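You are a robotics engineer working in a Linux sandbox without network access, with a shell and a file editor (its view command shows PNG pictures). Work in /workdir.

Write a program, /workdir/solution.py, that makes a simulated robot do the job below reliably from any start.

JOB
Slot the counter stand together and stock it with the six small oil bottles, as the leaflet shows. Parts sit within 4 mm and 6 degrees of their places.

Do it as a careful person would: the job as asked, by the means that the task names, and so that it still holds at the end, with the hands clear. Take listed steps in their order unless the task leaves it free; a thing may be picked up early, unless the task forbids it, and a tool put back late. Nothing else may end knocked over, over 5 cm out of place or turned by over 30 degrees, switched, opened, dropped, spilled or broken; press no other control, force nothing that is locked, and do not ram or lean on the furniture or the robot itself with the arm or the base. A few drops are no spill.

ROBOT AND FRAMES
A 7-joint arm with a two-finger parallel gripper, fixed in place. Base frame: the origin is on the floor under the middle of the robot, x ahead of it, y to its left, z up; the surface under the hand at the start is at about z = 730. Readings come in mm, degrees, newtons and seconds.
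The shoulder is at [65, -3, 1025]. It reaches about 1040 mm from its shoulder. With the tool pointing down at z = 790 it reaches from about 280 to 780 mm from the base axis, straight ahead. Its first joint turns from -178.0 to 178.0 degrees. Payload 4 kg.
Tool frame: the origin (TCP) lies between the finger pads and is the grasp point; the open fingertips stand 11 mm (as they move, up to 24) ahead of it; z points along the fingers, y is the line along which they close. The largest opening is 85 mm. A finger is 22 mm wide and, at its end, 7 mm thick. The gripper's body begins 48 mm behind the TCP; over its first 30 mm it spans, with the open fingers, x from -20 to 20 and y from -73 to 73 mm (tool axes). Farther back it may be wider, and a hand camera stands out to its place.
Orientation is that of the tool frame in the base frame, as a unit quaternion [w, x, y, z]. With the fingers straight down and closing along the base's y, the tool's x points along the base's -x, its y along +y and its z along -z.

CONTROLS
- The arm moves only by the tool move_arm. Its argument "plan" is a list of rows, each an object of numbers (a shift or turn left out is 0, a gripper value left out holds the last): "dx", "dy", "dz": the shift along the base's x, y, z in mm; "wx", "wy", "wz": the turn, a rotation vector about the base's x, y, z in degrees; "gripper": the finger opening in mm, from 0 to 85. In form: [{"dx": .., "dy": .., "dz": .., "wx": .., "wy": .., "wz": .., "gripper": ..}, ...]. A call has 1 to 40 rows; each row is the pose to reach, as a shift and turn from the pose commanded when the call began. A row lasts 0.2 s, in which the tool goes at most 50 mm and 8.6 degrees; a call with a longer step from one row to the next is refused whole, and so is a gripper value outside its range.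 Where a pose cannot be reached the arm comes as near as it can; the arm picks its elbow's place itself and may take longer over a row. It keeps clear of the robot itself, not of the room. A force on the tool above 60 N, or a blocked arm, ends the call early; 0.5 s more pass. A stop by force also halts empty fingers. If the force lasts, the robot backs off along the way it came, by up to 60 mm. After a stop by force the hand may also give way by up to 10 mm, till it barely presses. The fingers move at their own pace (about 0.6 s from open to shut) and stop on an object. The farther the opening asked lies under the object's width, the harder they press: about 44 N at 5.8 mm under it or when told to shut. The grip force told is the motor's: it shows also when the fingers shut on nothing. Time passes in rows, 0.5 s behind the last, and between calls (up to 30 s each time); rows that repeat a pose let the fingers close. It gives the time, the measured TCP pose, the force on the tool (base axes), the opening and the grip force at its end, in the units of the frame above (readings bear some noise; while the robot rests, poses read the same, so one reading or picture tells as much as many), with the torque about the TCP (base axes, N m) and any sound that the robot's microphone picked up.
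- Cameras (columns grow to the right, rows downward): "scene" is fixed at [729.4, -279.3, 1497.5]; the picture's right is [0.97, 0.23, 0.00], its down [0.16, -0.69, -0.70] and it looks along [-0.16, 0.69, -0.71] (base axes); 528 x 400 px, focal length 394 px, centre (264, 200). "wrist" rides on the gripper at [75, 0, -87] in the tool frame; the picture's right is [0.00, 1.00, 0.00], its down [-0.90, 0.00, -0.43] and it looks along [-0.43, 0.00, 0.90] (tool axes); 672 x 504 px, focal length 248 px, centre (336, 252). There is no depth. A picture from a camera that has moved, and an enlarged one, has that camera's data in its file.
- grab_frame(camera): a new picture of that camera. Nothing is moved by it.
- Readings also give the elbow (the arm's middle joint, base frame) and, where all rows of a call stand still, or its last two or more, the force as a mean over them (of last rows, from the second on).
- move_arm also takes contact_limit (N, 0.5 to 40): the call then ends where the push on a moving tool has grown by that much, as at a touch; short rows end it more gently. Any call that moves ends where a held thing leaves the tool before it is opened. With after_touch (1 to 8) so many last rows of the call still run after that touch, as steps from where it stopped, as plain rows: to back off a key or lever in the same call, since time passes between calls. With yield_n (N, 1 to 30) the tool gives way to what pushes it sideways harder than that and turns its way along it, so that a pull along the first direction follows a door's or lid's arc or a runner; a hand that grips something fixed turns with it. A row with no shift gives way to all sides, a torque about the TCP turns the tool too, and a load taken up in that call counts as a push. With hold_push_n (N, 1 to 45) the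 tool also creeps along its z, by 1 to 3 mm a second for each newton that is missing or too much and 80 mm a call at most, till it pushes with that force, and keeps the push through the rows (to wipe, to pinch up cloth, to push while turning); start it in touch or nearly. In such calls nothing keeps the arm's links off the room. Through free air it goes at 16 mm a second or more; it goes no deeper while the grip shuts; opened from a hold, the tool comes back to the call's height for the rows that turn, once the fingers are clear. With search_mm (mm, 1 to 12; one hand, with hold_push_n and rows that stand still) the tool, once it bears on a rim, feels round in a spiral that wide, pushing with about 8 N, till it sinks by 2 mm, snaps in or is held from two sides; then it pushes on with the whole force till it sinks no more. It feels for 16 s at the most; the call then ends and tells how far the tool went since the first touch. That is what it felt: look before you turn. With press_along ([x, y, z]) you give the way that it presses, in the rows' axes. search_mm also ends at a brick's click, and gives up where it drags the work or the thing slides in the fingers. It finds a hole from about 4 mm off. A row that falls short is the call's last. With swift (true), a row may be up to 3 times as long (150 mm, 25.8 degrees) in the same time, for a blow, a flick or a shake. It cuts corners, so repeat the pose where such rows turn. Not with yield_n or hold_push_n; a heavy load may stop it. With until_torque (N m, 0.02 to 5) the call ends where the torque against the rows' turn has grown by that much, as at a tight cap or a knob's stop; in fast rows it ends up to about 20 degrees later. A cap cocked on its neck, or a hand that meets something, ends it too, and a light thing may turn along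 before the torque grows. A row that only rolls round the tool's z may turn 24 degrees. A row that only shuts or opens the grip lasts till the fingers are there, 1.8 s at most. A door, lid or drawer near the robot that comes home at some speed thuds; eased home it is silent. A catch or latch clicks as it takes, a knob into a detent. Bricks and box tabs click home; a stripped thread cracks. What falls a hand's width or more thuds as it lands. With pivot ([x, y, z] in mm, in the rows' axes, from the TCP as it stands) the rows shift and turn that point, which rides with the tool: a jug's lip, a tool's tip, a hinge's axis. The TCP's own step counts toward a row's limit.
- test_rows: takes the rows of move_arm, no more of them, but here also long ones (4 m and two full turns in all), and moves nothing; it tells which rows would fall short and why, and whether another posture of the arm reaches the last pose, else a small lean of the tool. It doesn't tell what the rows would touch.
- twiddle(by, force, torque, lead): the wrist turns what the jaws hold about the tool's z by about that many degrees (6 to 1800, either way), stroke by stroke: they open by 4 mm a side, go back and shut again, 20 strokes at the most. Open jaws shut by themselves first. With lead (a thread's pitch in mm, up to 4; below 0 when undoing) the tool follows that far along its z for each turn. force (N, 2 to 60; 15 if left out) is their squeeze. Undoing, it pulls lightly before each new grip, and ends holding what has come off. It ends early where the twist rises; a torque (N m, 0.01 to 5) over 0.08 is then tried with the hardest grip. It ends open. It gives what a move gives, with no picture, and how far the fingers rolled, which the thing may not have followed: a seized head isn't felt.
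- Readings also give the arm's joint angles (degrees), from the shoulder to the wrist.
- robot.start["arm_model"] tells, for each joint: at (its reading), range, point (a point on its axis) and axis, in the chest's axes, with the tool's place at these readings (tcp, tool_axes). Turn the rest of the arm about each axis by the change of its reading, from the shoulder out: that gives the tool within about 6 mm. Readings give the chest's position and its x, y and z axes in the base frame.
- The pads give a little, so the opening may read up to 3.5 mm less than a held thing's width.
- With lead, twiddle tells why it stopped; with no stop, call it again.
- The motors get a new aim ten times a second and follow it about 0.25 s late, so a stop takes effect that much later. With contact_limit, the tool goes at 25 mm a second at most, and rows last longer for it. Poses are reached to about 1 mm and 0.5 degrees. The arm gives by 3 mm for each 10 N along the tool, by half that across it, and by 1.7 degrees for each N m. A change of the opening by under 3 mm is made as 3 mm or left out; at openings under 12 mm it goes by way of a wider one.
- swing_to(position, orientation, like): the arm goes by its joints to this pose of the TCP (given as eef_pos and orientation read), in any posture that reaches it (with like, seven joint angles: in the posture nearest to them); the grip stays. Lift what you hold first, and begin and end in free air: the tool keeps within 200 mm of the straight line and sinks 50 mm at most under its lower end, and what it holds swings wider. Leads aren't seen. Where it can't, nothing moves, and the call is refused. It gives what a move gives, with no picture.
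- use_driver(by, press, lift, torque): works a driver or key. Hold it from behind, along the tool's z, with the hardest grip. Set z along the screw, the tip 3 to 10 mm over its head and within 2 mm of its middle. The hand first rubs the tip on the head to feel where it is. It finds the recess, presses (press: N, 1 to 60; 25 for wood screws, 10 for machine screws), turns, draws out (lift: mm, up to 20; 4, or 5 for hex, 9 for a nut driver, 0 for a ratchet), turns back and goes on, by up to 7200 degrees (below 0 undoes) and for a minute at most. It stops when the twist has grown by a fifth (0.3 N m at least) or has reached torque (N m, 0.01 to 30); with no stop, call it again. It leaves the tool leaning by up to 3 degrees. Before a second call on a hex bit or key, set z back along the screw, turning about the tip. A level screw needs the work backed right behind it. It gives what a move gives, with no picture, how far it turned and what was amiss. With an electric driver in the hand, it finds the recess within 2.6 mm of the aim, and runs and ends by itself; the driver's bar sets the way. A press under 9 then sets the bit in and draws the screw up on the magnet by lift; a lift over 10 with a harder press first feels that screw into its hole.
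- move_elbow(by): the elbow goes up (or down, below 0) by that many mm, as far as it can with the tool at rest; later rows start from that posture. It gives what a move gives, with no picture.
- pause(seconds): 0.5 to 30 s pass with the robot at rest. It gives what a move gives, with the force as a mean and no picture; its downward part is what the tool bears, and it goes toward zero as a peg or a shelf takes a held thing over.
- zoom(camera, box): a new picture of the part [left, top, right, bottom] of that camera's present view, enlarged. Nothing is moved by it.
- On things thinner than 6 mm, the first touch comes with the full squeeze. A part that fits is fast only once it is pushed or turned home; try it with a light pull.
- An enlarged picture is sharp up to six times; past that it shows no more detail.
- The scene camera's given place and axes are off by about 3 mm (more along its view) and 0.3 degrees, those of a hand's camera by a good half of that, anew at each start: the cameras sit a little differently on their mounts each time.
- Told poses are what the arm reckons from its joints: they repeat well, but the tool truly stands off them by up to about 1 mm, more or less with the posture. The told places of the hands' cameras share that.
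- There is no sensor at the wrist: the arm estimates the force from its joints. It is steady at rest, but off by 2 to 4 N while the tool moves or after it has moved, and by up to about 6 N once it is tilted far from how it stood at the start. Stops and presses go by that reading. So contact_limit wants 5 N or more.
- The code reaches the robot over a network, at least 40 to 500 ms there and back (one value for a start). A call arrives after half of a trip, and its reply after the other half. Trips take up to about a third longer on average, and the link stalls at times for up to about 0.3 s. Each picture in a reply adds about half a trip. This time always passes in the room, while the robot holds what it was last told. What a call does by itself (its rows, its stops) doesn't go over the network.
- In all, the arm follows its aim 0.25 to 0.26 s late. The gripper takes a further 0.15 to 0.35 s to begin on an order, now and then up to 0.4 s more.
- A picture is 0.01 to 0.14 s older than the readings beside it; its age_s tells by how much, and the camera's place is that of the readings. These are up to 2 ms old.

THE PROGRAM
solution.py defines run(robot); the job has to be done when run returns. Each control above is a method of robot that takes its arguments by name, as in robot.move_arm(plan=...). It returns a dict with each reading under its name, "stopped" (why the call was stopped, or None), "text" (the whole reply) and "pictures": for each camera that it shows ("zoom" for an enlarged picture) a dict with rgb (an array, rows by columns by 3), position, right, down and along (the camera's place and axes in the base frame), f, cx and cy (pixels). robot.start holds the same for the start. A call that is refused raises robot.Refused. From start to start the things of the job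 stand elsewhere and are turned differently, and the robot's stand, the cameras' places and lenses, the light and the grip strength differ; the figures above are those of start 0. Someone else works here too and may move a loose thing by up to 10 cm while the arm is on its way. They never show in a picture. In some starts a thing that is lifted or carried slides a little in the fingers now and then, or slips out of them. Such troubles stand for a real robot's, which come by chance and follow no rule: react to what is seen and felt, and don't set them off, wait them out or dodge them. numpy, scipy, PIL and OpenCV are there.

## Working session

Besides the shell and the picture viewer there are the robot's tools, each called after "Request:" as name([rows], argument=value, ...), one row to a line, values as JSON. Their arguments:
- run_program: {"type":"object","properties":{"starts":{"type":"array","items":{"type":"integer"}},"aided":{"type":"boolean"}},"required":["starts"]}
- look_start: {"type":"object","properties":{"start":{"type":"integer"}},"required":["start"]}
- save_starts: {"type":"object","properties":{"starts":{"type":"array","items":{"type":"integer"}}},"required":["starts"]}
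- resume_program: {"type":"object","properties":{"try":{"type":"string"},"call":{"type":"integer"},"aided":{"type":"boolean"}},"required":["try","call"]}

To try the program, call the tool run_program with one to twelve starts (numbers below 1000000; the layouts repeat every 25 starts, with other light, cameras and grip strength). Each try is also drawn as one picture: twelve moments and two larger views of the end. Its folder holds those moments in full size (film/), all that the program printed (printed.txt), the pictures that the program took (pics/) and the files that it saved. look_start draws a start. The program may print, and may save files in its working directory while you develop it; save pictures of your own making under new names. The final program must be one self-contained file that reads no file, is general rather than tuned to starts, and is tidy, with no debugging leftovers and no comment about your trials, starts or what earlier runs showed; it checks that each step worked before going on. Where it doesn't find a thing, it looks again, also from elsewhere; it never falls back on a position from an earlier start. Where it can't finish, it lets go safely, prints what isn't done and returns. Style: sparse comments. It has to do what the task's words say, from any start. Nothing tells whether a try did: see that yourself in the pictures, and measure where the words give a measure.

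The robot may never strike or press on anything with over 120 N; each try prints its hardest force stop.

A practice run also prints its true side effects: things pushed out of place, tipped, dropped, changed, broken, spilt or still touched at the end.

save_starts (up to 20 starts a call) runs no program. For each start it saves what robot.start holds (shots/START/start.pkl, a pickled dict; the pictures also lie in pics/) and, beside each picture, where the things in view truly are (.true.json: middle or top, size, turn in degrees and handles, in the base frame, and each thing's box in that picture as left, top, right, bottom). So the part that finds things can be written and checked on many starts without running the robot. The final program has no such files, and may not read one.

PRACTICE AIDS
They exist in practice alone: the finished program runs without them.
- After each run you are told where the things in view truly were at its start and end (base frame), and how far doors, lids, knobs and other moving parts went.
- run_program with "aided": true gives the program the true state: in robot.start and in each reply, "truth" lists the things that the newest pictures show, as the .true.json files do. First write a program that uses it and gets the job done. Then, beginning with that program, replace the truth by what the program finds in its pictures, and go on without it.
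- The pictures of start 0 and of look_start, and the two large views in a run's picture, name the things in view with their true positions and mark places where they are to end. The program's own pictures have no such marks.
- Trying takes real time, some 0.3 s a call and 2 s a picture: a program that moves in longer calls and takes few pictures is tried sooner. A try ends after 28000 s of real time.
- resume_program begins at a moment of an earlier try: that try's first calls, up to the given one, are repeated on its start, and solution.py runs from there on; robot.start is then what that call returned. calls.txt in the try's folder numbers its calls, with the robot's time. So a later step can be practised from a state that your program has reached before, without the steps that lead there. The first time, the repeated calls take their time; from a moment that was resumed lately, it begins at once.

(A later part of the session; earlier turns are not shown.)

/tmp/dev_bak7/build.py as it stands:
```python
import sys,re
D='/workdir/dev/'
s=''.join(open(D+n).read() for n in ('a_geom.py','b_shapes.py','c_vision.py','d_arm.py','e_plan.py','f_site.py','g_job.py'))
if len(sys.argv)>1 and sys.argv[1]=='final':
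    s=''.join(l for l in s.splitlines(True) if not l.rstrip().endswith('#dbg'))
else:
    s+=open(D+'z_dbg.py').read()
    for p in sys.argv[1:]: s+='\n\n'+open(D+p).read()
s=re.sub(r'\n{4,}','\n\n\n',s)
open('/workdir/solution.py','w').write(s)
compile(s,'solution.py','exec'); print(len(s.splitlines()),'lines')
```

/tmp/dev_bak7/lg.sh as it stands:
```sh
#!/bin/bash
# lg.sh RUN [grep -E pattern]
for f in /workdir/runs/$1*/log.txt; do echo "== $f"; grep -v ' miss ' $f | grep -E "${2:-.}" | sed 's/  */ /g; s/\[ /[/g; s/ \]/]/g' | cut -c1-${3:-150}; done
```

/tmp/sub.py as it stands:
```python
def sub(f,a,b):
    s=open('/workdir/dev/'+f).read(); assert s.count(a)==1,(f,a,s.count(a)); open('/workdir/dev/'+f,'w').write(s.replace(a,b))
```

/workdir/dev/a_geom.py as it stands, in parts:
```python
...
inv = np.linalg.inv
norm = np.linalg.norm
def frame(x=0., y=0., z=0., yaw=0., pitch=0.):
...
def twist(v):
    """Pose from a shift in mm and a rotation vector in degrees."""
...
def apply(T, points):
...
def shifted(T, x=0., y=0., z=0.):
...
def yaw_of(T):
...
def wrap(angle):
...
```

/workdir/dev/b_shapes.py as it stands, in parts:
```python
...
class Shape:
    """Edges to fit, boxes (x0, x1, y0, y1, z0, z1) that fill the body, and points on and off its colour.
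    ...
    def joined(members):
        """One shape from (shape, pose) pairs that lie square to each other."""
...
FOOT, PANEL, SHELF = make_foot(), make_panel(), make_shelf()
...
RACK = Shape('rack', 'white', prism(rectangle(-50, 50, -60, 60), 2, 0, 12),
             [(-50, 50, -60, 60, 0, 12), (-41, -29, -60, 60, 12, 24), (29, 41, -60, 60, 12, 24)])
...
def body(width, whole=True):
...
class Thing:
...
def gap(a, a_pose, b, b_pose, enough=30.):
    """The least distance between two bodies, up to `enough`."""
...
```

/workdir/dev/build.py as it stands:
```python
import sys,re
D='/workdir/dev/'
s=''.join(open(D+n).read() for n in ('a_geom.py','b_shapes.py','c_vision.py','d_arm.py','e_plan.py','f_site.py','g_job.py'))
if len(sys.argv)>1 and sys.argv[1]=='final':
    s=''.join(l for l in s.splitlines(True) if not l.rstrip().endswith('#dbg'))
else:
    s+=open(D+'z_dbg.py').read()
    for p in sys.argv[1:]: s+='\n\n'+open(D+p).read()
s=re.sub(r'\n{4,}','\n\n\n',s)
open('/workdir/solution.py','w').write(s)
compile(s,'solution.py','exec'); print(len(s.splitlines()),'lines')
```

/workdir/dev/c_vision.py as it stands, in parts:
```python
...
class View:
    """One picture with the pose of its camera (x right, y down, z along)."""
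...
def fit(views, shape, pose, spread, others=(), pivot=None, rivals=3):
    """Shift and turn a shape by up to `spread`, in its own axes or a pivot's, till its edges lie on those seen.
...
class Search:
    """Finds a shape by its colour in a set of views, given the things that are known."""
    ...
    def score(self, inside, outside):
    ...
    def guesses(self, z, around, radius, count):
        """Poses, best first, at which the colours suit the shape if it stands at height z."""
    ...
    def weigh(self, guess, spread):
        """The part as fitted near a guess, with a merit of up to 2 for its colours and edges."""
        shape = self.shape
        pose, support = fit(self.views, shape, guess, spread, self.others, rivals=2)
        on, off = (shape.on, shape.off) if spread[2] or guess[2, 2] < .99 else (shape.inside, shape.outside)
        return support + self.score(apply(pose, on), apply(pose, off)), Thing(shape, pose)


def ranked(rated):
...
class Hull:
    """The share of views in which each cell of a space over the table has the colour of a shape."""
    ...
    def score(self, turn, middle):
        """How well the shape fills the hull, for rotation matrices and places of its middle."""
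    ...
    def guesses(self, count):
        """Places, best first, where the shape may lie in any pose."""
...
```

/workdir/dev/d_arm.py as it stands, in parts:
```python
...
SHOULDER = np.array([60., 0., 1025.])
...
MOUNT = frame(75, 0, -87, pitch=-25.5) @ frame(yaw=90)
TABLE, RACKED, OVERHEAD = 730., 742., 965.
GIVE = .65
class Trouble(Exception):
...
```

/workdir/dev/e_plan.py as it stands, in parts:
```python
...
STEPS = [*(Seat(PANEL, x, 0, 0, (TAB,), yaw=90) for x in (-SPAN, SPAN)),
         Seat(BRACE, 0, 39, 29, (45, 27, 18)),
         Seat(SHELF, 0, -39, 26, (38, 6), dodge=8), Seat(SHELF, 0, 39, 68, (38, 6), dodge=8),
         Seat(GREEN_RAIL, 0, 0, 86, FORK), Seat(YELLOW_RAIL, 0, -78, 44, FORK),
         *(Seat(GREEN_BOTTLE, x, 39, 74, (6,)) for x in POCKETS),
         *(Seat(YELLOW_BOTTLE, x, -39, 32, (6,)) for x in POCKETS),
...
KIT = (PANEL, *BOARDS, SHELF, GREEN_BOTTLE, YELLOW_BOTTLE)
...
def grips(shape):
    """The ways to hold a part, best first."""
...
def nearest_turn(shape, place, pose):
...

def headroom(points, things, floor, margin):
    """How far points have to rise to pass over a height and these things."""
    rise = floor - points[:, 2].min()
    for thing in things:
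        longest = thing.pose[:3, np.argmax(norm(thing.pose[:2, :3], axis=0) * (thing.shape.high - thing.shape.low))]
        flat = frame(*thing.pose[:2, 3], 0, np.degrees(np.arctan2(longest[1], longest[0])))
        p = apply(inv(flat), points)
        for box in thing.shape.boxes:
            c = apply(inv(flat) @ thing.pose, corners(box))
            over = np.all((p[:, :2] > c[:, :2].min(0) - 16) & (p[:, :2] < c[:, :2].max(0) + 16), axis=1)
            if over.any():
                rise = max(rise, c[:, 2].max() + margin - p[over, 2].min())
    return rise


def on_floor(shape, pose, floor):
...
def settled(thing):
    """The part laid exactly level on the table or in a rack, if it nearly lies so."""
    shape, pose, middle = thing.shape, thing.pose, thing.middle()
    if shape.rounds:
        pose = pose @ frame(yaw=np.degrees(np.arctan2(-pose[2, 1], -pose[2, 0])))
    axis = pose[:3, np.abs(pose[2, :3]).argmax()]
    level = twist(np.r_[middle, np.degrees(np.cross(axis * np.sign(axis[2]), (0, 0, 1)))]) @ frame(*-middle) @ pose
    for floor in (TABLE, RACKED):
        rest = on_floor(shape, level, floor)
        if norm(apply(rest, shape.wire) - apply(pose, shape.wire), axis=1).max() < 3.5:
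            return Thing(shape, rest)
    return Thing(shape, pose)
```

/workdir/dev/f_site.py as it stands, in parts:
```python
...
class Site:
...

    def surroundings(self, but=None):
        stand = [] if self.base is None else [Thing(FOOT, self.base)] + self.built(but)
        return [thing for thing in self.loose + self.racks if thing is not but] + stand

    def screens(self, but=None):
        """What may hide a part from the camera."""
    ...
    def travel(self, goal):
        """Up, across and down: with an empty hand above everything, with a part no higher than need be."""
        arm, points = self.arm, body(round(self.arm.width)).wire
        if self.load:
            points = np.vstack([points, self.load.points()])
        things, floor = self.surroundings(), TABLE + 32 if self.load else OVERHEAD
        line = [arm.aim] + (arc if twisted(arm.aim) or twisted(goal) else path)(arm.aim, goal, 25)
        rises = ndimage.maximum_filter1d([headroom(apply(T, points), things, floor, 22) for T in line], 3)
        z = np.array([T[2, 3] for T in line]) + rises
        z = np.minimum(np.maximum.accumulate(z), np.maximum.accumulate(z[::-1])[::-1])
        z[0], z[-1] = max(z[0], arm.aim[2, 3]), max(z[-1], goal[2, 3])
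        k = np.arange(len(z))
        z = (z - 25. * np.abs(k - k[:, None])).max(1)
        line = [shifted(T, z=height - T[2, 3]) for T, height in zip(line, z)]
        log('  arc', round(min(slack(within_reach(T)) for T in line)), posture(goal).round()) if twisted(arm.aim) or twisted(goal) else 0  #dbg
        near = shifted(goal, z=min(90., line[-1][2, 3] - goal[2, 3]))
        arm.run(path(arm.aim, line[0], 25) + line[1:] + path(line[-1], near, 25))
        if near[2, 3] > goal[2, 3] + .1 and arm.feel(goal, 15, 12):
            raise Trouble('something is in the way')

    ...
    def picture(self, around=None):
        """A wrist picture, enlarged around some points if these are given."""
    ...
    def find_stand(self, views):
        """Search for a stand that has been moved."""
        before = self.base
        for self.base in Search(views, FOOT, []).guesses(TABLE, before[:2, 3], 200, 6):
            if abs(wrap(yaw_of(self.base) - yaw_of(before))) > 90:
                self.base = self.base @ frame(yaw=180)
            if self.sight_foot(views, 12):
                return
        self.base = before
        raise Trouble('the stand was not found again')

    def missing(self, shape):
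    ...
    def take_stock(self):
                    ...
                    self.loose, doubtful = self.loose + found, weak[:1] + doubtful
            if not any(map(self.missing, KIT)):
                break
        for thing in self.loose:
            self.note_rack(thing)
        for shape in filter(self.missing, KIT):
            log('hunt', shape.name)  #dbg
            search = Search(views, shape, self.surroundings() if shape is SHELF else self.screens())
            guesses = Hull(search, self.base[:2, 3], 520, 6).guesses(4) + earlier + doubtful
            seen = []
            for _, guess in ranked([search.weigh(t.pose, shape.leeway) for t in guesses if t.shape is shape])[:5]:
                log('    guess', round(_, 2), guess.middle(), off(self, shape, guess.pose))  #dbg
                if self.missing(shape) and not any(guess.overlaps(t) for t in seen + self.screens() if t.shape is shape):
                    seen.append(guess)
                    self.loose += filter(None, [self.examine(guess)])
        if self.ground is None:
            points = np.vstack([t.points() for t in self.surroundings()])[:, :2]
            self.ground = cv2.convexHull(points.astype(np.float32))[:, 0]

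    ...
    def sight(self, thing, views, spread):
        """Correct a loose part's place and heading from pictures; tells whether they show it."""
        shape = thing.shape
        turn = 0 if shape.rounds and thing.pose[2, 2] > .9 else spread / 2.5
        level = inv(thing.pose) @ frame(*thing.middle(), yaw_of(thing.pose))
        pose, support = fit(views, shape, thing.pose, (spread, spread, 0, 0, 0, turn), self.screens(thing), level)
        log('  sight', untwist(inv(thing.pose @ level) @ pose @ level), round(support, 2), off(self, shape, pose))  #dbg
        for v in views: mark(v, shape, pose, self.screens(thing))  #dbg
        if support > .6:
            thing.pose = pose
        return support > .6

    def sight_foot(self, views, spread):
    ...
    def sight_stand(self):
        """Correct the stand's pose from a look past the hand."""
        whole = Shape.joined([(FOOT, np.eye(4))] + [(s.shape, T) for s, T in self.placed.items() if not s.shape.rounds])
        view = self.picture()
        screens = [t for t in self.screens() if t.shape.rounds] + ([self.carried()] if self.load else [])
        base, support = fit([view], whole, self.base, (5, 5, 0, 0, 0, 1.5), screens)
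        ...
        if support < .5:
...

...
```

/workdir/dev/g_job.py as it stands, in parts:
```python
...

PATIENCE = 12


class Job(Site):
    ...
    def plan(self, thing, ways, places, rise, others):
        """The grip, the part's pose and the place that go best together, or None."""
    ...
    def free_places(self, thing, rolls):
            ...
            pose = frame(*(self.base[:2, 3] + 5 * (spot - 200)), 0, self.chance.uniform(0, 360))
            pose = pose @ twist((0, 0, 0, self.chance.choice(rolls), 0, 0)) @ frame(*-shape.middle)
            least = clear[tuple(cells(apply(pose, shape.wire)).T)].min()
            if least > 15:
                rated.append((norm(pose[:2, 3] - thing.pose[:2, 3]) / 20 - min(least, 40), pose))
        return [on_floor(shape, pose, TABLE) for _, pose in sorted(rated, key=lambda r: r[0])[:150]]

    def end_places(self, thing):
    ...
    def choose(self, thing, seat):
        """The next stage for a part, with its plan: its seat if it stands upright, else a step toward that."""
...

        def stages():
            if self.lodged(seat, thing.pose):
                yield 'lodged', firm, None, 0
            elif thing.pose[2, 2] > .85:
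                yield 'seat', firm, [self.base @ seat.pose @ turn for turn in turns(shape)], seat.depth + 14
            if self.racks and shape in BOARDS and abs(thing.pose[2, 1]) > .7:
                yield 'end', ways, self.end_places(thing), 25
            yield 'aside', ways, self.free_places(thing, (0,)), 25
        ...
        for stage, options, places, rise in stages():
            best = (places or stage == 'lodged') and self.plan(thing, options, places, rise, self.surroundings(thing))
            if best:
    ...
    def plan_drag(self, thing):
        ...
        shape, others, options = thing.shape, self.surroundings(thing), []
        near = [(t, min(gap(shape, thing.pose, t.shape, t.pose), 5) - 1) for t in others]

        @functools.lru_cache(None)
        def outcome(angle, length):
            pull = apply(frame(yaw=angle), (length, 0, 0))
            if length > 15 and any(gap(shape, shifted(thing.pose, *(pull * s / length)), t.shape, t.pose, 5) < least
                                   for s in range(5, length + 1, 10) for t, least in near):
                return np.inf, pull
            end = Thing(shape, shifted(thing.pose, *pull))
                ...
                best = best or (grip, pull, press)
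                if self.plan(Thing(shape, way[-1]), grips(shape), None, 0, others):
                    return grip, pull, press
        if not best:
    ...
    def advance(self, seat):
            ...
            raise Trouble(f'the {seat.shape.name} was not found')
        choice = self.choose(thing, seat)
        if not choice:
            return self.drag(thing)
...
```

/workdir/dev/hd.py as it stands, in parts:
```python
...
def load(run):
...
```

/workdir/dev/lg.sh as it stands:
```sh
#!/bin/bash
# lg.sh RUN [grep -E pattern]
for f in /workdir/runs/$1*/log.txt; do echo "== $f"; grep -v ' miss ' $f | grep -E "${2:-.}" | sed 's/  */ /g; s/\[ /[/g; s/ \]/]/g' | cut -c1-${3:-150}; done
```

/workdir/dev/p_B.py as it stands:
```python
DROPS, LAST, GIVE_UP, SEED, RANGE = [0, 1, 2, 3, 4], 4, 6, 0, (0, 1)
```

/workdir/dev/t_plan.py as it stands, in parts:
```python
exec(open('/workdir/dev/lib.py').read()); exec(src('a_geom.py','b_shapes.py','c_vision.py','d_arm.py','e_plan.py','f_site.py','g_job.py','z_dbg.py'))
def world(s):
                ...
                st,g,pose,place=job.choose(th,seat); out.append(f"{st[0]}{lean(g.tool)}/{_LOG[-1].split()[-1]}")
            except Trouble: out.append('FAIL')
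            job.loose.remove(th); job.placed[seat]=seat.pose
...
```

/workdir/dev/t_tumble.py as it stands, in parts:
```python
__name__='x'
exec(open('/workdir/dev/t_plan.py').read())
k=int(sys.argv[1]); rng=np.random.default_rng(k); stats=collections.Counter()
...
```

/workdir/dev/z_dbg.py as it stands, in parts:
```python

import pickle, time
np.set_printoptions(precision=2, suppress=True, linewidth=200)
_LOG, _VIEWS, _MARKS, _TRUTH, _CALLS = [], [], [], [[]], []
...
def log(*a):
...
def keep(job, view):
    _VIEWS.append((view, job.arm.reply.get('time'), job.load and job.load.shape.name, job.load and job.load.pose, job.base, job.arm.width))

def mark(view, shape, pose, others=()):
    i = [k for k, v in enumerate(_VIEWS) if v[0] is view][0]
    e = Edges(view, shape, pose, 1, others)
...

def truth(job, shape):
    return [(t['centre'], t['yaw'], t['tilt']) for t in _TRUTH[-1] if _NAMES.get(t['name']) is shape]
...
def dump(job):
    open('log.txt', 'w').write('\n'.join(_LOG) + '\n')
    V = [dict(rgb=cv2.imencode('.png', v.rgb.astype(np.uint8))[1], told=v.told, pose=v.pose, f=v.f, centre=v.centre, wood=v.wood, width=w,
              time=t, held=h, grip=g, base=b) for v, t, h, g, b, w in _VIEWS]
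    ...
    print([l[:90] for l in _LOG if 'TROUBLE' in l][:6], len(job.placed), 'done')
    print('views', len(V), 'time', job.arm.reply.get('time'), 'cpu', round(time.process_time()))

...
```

View /tmp/m.png

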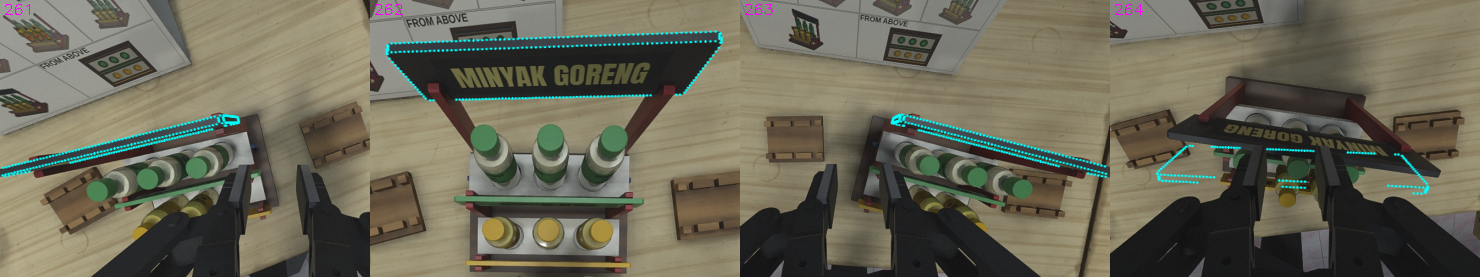

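```bash
cd /workdir; python - <<'E'
exec(open('/tmp/sub.py').read())
sub('f_site.py',"""        z = np.minimum(np.maximum.accumulate(z), np.maximum.accumulate(z[::-1])[::-1])
""","""        z = z if self.load else z.clip(min(arm.aim[2, 3], goal[2, 3]))
        z = np.minimum(np.maximum.accumulate(z), np.maximum.accumulate(z[::-1])[::-1])
""")
sub('f_site.py',"""        before = self.base
        for self.base in Search(views, FOOT, []).guesses(TABLE, before[:2, 3], 200, 6):
            if abs(wrap(yaw_of(self.base) - yaw_of(before))) > 90:
                self.base = self.base @ frame(yaw=180)
            if self.sight_foot(views, 12):
                return
        self.base = before
        raise Trouble('the stand was not found again')
""","""        whole, rated = self.whole(), []
        for shape, T in [(FOOT, np.eye(4))] + [(s.shape, s.pose) for s in self.placed if not s.shape.rounds]:
            for pose in Search(views, shape, []).guesses(TABLE + T[2, 3], apply(self.base, T[:3, 3]), 220, 3):
                base = pose @ nearest_turn(shape, pose, self.base @ T) @ inv(T)
                if abs(wrap(yaw_of(base) - yaw_of(self.base))) < 90:
                    rated.append(fit(views, whole, base, (12, 12, 0, 0, 0, 4), rivals=2)[::-1])
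        log('  restand', [(round(s, 2), *b[:2, 3].round()) for s, b in ranked(rated)])  #dbg
        if not rated or ranked(rated)[0][0] < .35:
            raise Trouble('the stand was not found again')
        self.base = ranked(rated)[0][1]
""")
sub('f_site.py',"""        whole = Shape.joined([(FOOT, np.eye(4))] + [(s.shape, T) for s, T in self.placed.items() if not s.shape.rounds])
        view = self.picture()
""","""        whole, view = self.whole(), self.picture()
""")
sub('f_site.py',"""    def surroundings(self, but=None):
""","""    def whole(self):
        return Shape.joined([(FOOT, np.eye(4))] + [(s.shape, T) for s, T in self.placed.items() if not s.shape.rounds])

    def surroundings(self, but=None):
""")
sub('f_site.py',"""            guesses = Hull(search, self.base[:2, 3], 520, 6).guesses(4) + earlier + doubtful
""","""            guesses = Hull(search, self.base[:2, 3], 520, 6).guesses(4) + earlier + doubtful
            guesses += [Thing(shape, self.base @ seat.pose @ frame(z=z)) for seat in STEPS for z in (2, seat.ledge)
                        if seat.shape is shape and seat not in self.placed]
""")
sub('c_vision.py',"""        on, off = (shape.on, shape.off) if spread[2] or guess[2, 2] < .99 else (shape.inside, shape.outside)
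        return support + self.score(apply(pose, on), apply(pose, off)), Thing(shape, pose)
""","""        tests = [(shape.on, shape.off)] * bool(spread[2]) + [(shape.inside, shape.outside)] * bool(pose[2, 2] > .99)
        return support + max(self.score(apply(pose, on), apply(pose, off)) for on, off in tests), Thing(shape, pose)
""")
sub('e_plan.py',"axis=1).max() < 3.5:","axis=1).max() < (6.5 if shape.rounds else 3.5):")
sub('e_plan.py',"""def headroom(""","""def blocked(thing, shift, things):
    \"\"\"Whether a part, moved by a shift, would run into one of these things.\"\"\"
    steps = np.linspace(0, shift, int(norm(shift) / 8) + 2)[1:]
    for other in things:
        least = gap(thing.shape, thing.pose, other.shape, other.pose, 4) - 1.5
        if any(gap(thing.shape, shifted(thing.pose, *step), other.shape, other.pose, 4) < least for step in steps):
            return True
    return False


def headroom(""")
sub('g_job.py',"""            pose = pose @ twist((0, 0, 0, self.chance.choice(rolls), 0, 0)) @ frame(*-shape.middle)
""","""            pose = pose @ twist((0, 0, 0, self.chance.choice(rolls), 0, 0))
            pose = pose @ frame(*-shape.middle, yaw=90 if shape.rounds else 0)
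""")
sub('g_job.py',"""                rated.append((norm(pose[:2, 3] - thing.pose[:2, 3]) / 20 - min(least, 40), pose))
        return [on_floor(shape, pose, TABLE) for _, pose in sorted(rated, key=lambda r: r[0])[:150]]
""","""                far = max(norm(pose[:2, 3] - SHOULDER[:2]) - 560, 0) / 5 + norm(pose[:2, 3] - thing.pose[:2, 3]) / 20
                rated.append((min(least, 40) - far, pose))
        return [on_floor(shape, pose, TABLE) for _, pose in ranked(rated)[:150]]
""")
sub('g_job.py',"""                yield 'lodged', firm, None, 0
            elif thing.pose[2, 2] > .85:
""","""                yield 'lodged', firm, None, 0
            elif blocked(thing, UP, others):
                return
            elif thing.pose[2, 2] > .85:
""")
sub('g_job.py',"""        shape = thing.shape
        ways, firm""","""        shape, others = thing.shape, self.surroundings(thing)
        ways, firm""")
sub('g_job.py',"self.plan(thing, options, places, rise, self.surroundings(thing))","self.plan(thing, options, places, rise, others)")
sub('g_job.py',"""        near = [(t, min(gap(shape, thing.pose, t.shape, t.pose), 5) - 1) for t in others]
""","")
sub('g_job.py',"""            if length > 15 and any(gap(shape, shifted(thing.pose, *(pull * s / length)), t.shape, t.pose, 5) < least
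                                   for s in range(5, length + 1, 10) for t, least in near):
""","""            if length > 15 and blocked(thing, pull, others):
""")
sub('g_job.py',"""                if self.plan(Thing(shape, way[-1]), grips(shape), None, 0, others):
""","""                end = Thing(shape, way[-1])
                if not blocked(end, UP, others) and self.plan(end, grips(shape), None, 0, others):
""")
sub('g_job.py',"PATIENCE = 12\n","PATIENCE = 12\nUP = np.array([0., 0., 200.])\n")
sub('z_dbg.py',"""    _VIEWS.append((view, job.arm""","""    view.index = len(_VIEWS)
    _VIEWS.append((dict(rgb=cv2.imencode('.jpg', view.rgb.astype(np.uint8), [1, 97, cv2.IMWRITE_JPEG_SAMPLING_FACTOR, cv2.IMWRITE_JPEG_SAMPLING_FACTOR_444])[1], told=view.told, pose=view.pose, f=view.f, centre=view.centre, wood=view.wood), job.arm""")
sub('z_dbg.py',"i = [k for k, v in enumerate(_VIEWS) if v[0] is view][0]","i = view.index")
sub('z_dbg.py',"""dict(rgb=cv2.imencode('.png', v.rgb.astype(np.uint8))[1], told=v.told, pose=v.pose, f=v.f, centre=v.centre, wood=v.wood, width=w,""","""dict(v, width=w,""")
sub('z_dbg.py',"round(time.process_time()))","round(time.process_time()), 'MB', resource.getrusage(0).ru_maxrss // 1024)\n    pickle.dump(_STATES, open('states.pkl', 'wb'))")
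sub('z_dbg.py',"import pickle, time\n","import pickle, time, resource\n_STATES = {}\n_ALLSTEPS = list(STEPS)\n")
sub('z_dbg.py',"def truth(job, shape):","""def snap(job):
    _STATES[len(_CALLS)] = dict(base=job.base, ground=job.ground, racks=[t.pose for t in job.racks], loose=[(KIT.index(t.shape), t.pose) for t in job.loose],
                                placed={_ALLSTEPS.index(s): T for s, T in job.placed.items()})


def truth(job, shape):""")
sub('g_job.py',"""        choice = self.choose(thing, seat)
""","""        snap(self)  #dbg
        choice = self.choose(thing, seat)
""")
E
cat >> dev/t_plan.py <<'E'
def load_views(run,idx):
    V,M=pickle.load(open(glob.glob('/workdir/runs/'+run+'*')[0]+'/views.pkl','rb')); out=[]
    for i in idx:
        d=V[i-1]; v=View.__new__(View); v.rgb=cv2.imdecode(d['rgb'],1).astype(np.float32); v.index=0
        for k in ('told','pose','f','centre','wood'): setattr(v,k,d[k])
        v.hand=[Thing(body(round(d['width']),False),d['told']@inv(MOUNT))]; out.append(v)
    return out,V[idx[0]-1]['base']
def state(run,call):
    d=pickle.load(open(glob.glob('/workdir/runs/'+run+'*')[0]+'/states.pkl','rb'))[call]
    job=world(0); job.base,job.ground=d['base'],d['ground']; job.racks=[Thing(RACK,T) for T in d['racks']]
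    job.loose=[Thing(KIT[k],T) for k,T in d['loose']]; job.placed={STEPS[k]:T for k,T in d['placed'].items()}
    return job
E
cat > /tmp/t1.py <<'E'
__name__='x'
exec(open('/workdir/dev/t_plan.py').read())
views,base=load_views('033_start33',range(357,362))
for n in (13,7,2,0):
    job=world(8); job.base=base; job.placed={s:s.pose for s in STEPS[:n]}; t0=time.time()
    try: job.find_stand(views)
    except Trouble as t: print(t)
    print(n,_LOG[-1][:260].replace('np.float64',''),yaw_of(job.base),time.time()-t0, job.sight_foot(views,8),_LOG[-1])
E
python /tmp/t1.py; python dev/t_plan.py
```

```text
13 [0|0]   restand [(0.56, (501.0), (303.0)), (0.56, (501.0), (303.0)), (0.25, (520.0), (287.0)), (0.24, (481.0), (319.0)), (0.21, (544.0), (268.0)), (0.2, np.floa -38.48680209916061 8.750700235366821 True [0|0]   foot [ 0.13 -0.13  0.    0.    0.   -0.07] 0.93
7 [0|0]   restand [(0.56, (501.0), (303.0)), (0.56, (501.0), (303.0)), (0.25, (520.0), (287.0)), (0.24, (481.0), (319.0)), (0.21, (544.0), (268.0)), (0.2, np.floa -38.48680209916061 8.612506628036499 True [0|0]   foot [ 0.13 -0.13  0.    0.    0.   -0.06] 0.85
the stand was not found again
2 [0|0]   restand [(0.07, (576.0), (217.0)), (0.06, (579.0), (451.0)), (0.06, (537.0), (292.0)), (0.05, (551.0), (370.0)), (0.04, (589.0), (340.0)), (0.04, np.flo -41.21388977082965 1.557326078414917 False [0|0]   foot [-5.32  7.26  0.    0.    0.    2.53] 0.25
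the stand was not found again
0 [0|0]   restand [(0.1, (635.0), (311.0)), (0.09, (593.0), (346.0)), (0.08, (554.0), (374.0))] -41.21388977082965 0.35501933097839355 False [0|0]   foot [1.59 7.49 0.   0.   0.   2.61] 0.2Traceback (most recent call last):
  File "/workdir/dev/t_plan.py", line 25, in <module>
    st,g,pose,place=job.choose(th,seat); out.append(f"{st[0]}{lean(g.tool)}/{_LOG[-1].split()[-1]}")
    ^^^^^^^^^^^^^^^
TypeError: cannot unpack non-iterable NoneType object
```

```bash
cd /workdir; sed -i "s/except Trouble: out.append('FAIL')/except TypeError: out.append('FAIL'+str(blocked(th,UP,job.surroundings(th))))/" dev/t_plan.py; python dev/t_plan.py
```

```text
0 2 FAILTrue FAILTrue FAILTrue s6/1.4 s6/1.8 FAILTrue FAILTrue s15/0.3 s15/0.3 s33/2.0 s15/0.3 s15/0.4 s15/0.4 s16/2.0 1
1 2 FAILTrue FAILTrue FAILTrue s6/1.3 s6/1.8 FAILTrue FAILTrue s25/1.1 s15/0.3 s15/0.4 s15/0.1 s25/1.3 s15/0.3 s16/1.5 1
2 2 FAILTrue FAILTrue FAILTrue s6/2.6 s6/2.0 FAILTrue FAILTrue s25/1.1 s15/0.4 s15/0.3 s15/0.1 s15/0.4 s15/0.4 s16/1.0 1
3 2 FAILTrue FAILTrue s16/1.6 s6/1.0 s6/1.8 FAILTrue FAILTrue s15/0.2 s25/1.2 s15/0.4 s15/0.1 s15/0.4 s15/0.2 s16/0.8 1
4 2 FAILTrue FAILTrue FAILTrue s6/0.9 s6/1.2 FAILTrue FAILTrue s46/3.2 s15/0.3 s33/2.6 s15/0.1 s15/0.1 s15/0.2 s16/0.4 1
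5 2 FAILTrue FAILTrue s16/1.7 s6/1.6 s6/3.5 FAILTrue FAILTrue s15/0.1 s40/2.9 s15/0.4 s15/0.1 s15/0.3 s15/0.4 s16/1.8 1
6 2 FAILTrue FAILTrue s16/1.8 s6/1.5 s6/1.8 FAILTrue FAILTrue s15/0.1 s25/1.2 s15/0.4 s15/0.1 s15/0.4 s15/0.5 s16/1.0 1
7 2 FAILTrue FAILTrue s16/1.7 s6/1.3 s6/2.4 FAILTrue FAILTrue s15/0.1 s15/0.6 s15/0.2 s15/0.1 s15/0.2 s15/0.4 s16/1.0 1
8 2 FAILTrue FAILTrue s16/1.6 s6/1.1 s6/1.5 FAILTrue FAILTrue s25/1.1 s25/1.2 s15/0.2 s15/0.1 s15/0.4 s15/0.2 s16/0.9 1
9 2 FAILTrue FAILTrue FAILTrue s6/1.4 s6/1.8 FAILTrue FAILTrue s15/0.0 s15/0.2 s15/0.5 s15/0.3 s15/0.4 s15/0.5 s16/0.9 1
10 2 FAILTrue FAILTrue FAILTrue s6/1.2 s6/1.7 FAILTrue FAILTrue s15/0.1 s15/0.5 s15/0.3 s15/0.1 s15/0.4 s15/0.4 s16/1.0 1
11 2 FAILTrue FAILTrue FAILTrue s6/1.0 s6/1.9 FAILTrue FAILTrue s15/0.3 s15/0.3 s15/0.4 s15/0.1 s15/0.3 s15/0.4 s16/1.5 1
```

```bash
cd /workdir; python - <<'E'
exec(open('/tmp/sub.py').read())
sub('g_job.py',"elif blocked(thing, UP, others):","elif blocked(thing, UP, self.screens(thing)):")
sub('g_job.py',"if not blocked(end, UP, others) and","if not blocked(end, UP, self.screens(thing)) and")
E
python dev/t_plan.py | cut -c1-130; (python dev/t_tumble.py 7 4 > /tmp/tt_7.txt 2>&1 &); python dev/t_tumble.py 3 4 > /tmp/tt_3.txt 2>&1; sleep 20;  paste /tmp/tt_7.txt /tmp/tt_3.txt; (python dev/t_tumble.py 10 4 > /tmp/tt_7.txt 2>&1 &); python dev/t_tumble.py 2 4 > /tmp/tt_3.txt 2>&1; paste /tmp/tt_7.txt /tmp/tt_3.txt
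```

```text
0 2 s26/0.1 s26/0.3 s16/1.7 s6/1.4 s6/1.8 s16/4.8 s16/2.1 s15/0.3 s15/0.3 s33/2.0 s15/0.3 s15/0.4 s15/0.4 s16/2.0 1
1 2 s26/0.1 s26/0.3 s16/1.7 s6/1.3 s6/1.8 s16/4.8 s16/2.1 s25/1.1 s15/0.3 s15/0.4 s15/0.1 s25/1.3 s15/0.3 s16/1.5 1
2 2 s26/0.2 s26/0.3 s16/1.8 s6/2.6 s6/2.0 s16/4.9 s16/2.2 s25/1.1 s15/0.4 s15/0.3 s15/0.1 s15/0.4 s15/0.4 s16/1.0 1
3 2 s26/0.2 s26/0.8 s16/1.6 s6/1.0 s6/1.8 s16/4.7 s16/6.9 s15/0.2 s25/1.2 s15/0.4 s15/0.1 s15/0.4 s15/0.2 s16/0.8 1
4 2 s26/0.9 s26/0.7 s16/1.2 s6/0.9 s6/1.2 s16/4.3 s16/1.5 s46/3.2 s15/0.3 s33/2.6 s15/0.1 s15/0.1 s15/0.2 s16/0.4 1
5 2 s26/0.1 s26/0.5 s16/1.7 s6/1.6 s6/3.5 s16/7.3 s16/2.1 s15/0.1 s40/2.9 s15/0.4 s15/0.1 s15/0.3 s15/0.4 s16/1.8 1
6 2 s26/0.1 s26/0.4 s16/1.8 s6/1.5 s6/1.8 s16/4.9 s16/2.2 s15/0.1 s25/1.2 s15/0.4 s15/0.1 s15/0.4 s15/0.5 s16/1.0 1
7 2 s26/0.1 s26/0.6 s16/1.7 s6/1.3 s6/2.4 s16/4.7 s16/3.0 s15/0.1 s15/0.6 s15/0.2 s15/0.1 s15/0.2 s15/0.4 s16/1.0 1
8 2 s26/0.1 s26/0.7 s16/1.6 s6/1.1 s6/1.5 s16/4.8 s16/2.0 s25/1.1 s25/1.2 s15/0.2 s15/0.1 s15/0.4 s15/0.2 s16/0.9 1
9 2 s26/0.3 s26/0.4 s16/2.0 s6/1.4 s6/1.8 s16/4.8 s16/2.4 s15/0.0 s15/0.2 s15/0.5 s15/0.3 s15/0.4 s15/0.5 s16/0.9 1
10 2 s26/0.1 s26/0.5 s16/1.7 s6/1.2 s6/1.7 s16/6.4 s16/2.1 s15/0.1 s15/0.5 s15/0.3 s15/0.1 s15/0.4 s15/0.4 s16/1.0 1
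11 2 s26/0.2 s26/0.6 s16/1.8 s6/1.0 s6/1.9 s16/4.8 s16/2.2 s15/0.3 s15/0.3 s15/0.4 s15/0.1 s15/0.3 s15/0.4 s16/1.5 1
0 a12S a11S a12S a8S 3	0 S S S S 1
1 f8a11S a10S a15S a9S 2	1 S S S S 0
2 f9a6S a8S f10a8S f6a9S 4	2 S S S S 0
3 Da8S a8S a12S a12S 4	3 S S S S 0
4 a9S a10S f9a5S a14S 3	4 S S S S 0
5 a15S a7S a7S a8S 2	5 S S S S 0
6 a12S f8a8S f8a6S a9S 3	6 S S S S 0
7 a8S a8S f8a6S f7a8S 3	7 S S S S 0
	8 S S S S 0
	9 S S S S 0
	10 S S S S 0
	11 S S S S 0
	Counter({'S': 48})
0 a15S a6S a6S a8S 4	0 X DDDDf8f8f9 X f6f7f7f7e12a8S 20
1 a9S a12S f7a7S a11S 5	1 De11a9S e5a9S DDf12e11a8S DDf4DDf7D 20
2 f7a10S a8S a6S a8S 4	2 DDe7a8S De8a7S De8a8S DDDf4e7a8S 14
3 a9S a7S a15S a8S 3	3 De8a12S X e8a7S De7a12S 6
4 a6S a5S a8S a5S 3	4 De5a4S e6a4S e8a4S e6a4S 4
5 a4S a10S a7S a10S 2	5 De6a8S e6a7S DDe8a7S De4a6S 7
6 a8S f7a6S a9S a10S 3	6 e6a9S DDDDDe9a7 DDDDDDD e5a9S 18
7 a7S a6S a10S a6S 2	7 DDDDDDD De8a4S De9a10S e6a6S 11
8 a9S f8a12S a5S a6S 2	8 De7a6S De5a11S De8a10S e7a6S 7
9 a6S a6S a6S a14S 2	9 DDDDDDD De4a11S DDe8a6S DDDDDe7a4 19
10 a13S f7a9S a17S a15S 2	10 De4a7S DDe9a8S DDe6a16S De6a14S 10
11 a7S a10S a6S f7a6S 3	11 DDDDDDD De8a8S De6a6S e8a5S 23
Counter({'S': 48})	Counter({'S': 37, 'D': 5, 'X': 3, '9': 1, '7': 1, '4': 1})
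 7	
Counter({'S': 48})	
```

```bash
cd /workdir; cp -r dev /tmp/dev_bak8; echo 'DROPS, LAST, GIVE_UP, SEED, RANGE = [2, 3, 4], 4, 8, 0, (0.15, 1)' > dev/p_B.py; python dev/build.py p_drop.py p_B.py
cat > dev/sum.sh <<'E'
#!/bin/bash
/workdir/dev/lg.sh $1 "${2:-X DROP|X GIVE|TROUBLE|stage (drag|end|aside|lodged)|examined|AMISS|restand}" 260 | python3 -c "
import sys,re
for l in sys.stdin:
    if 'TROUBLE dropped' in l: continue
    l=re.sub(r'examined ([a-z ]+) \[(.*?)\]',lambda m:'EX '+m[1]+' '+str(max(map(float,m[2].split()))),l.strip())
    l=re.sub(r'(\d{2,})\.\d+',r'\1',l.replace('array','').replace('np.float64',''))
    print(l[:${3:-120}])"
E
chmod +x dev/sum.sh; rm -rf runs/00[3-9]* runs/01* runs/02[0-9]*/pics
```

```text
2071 lines
```

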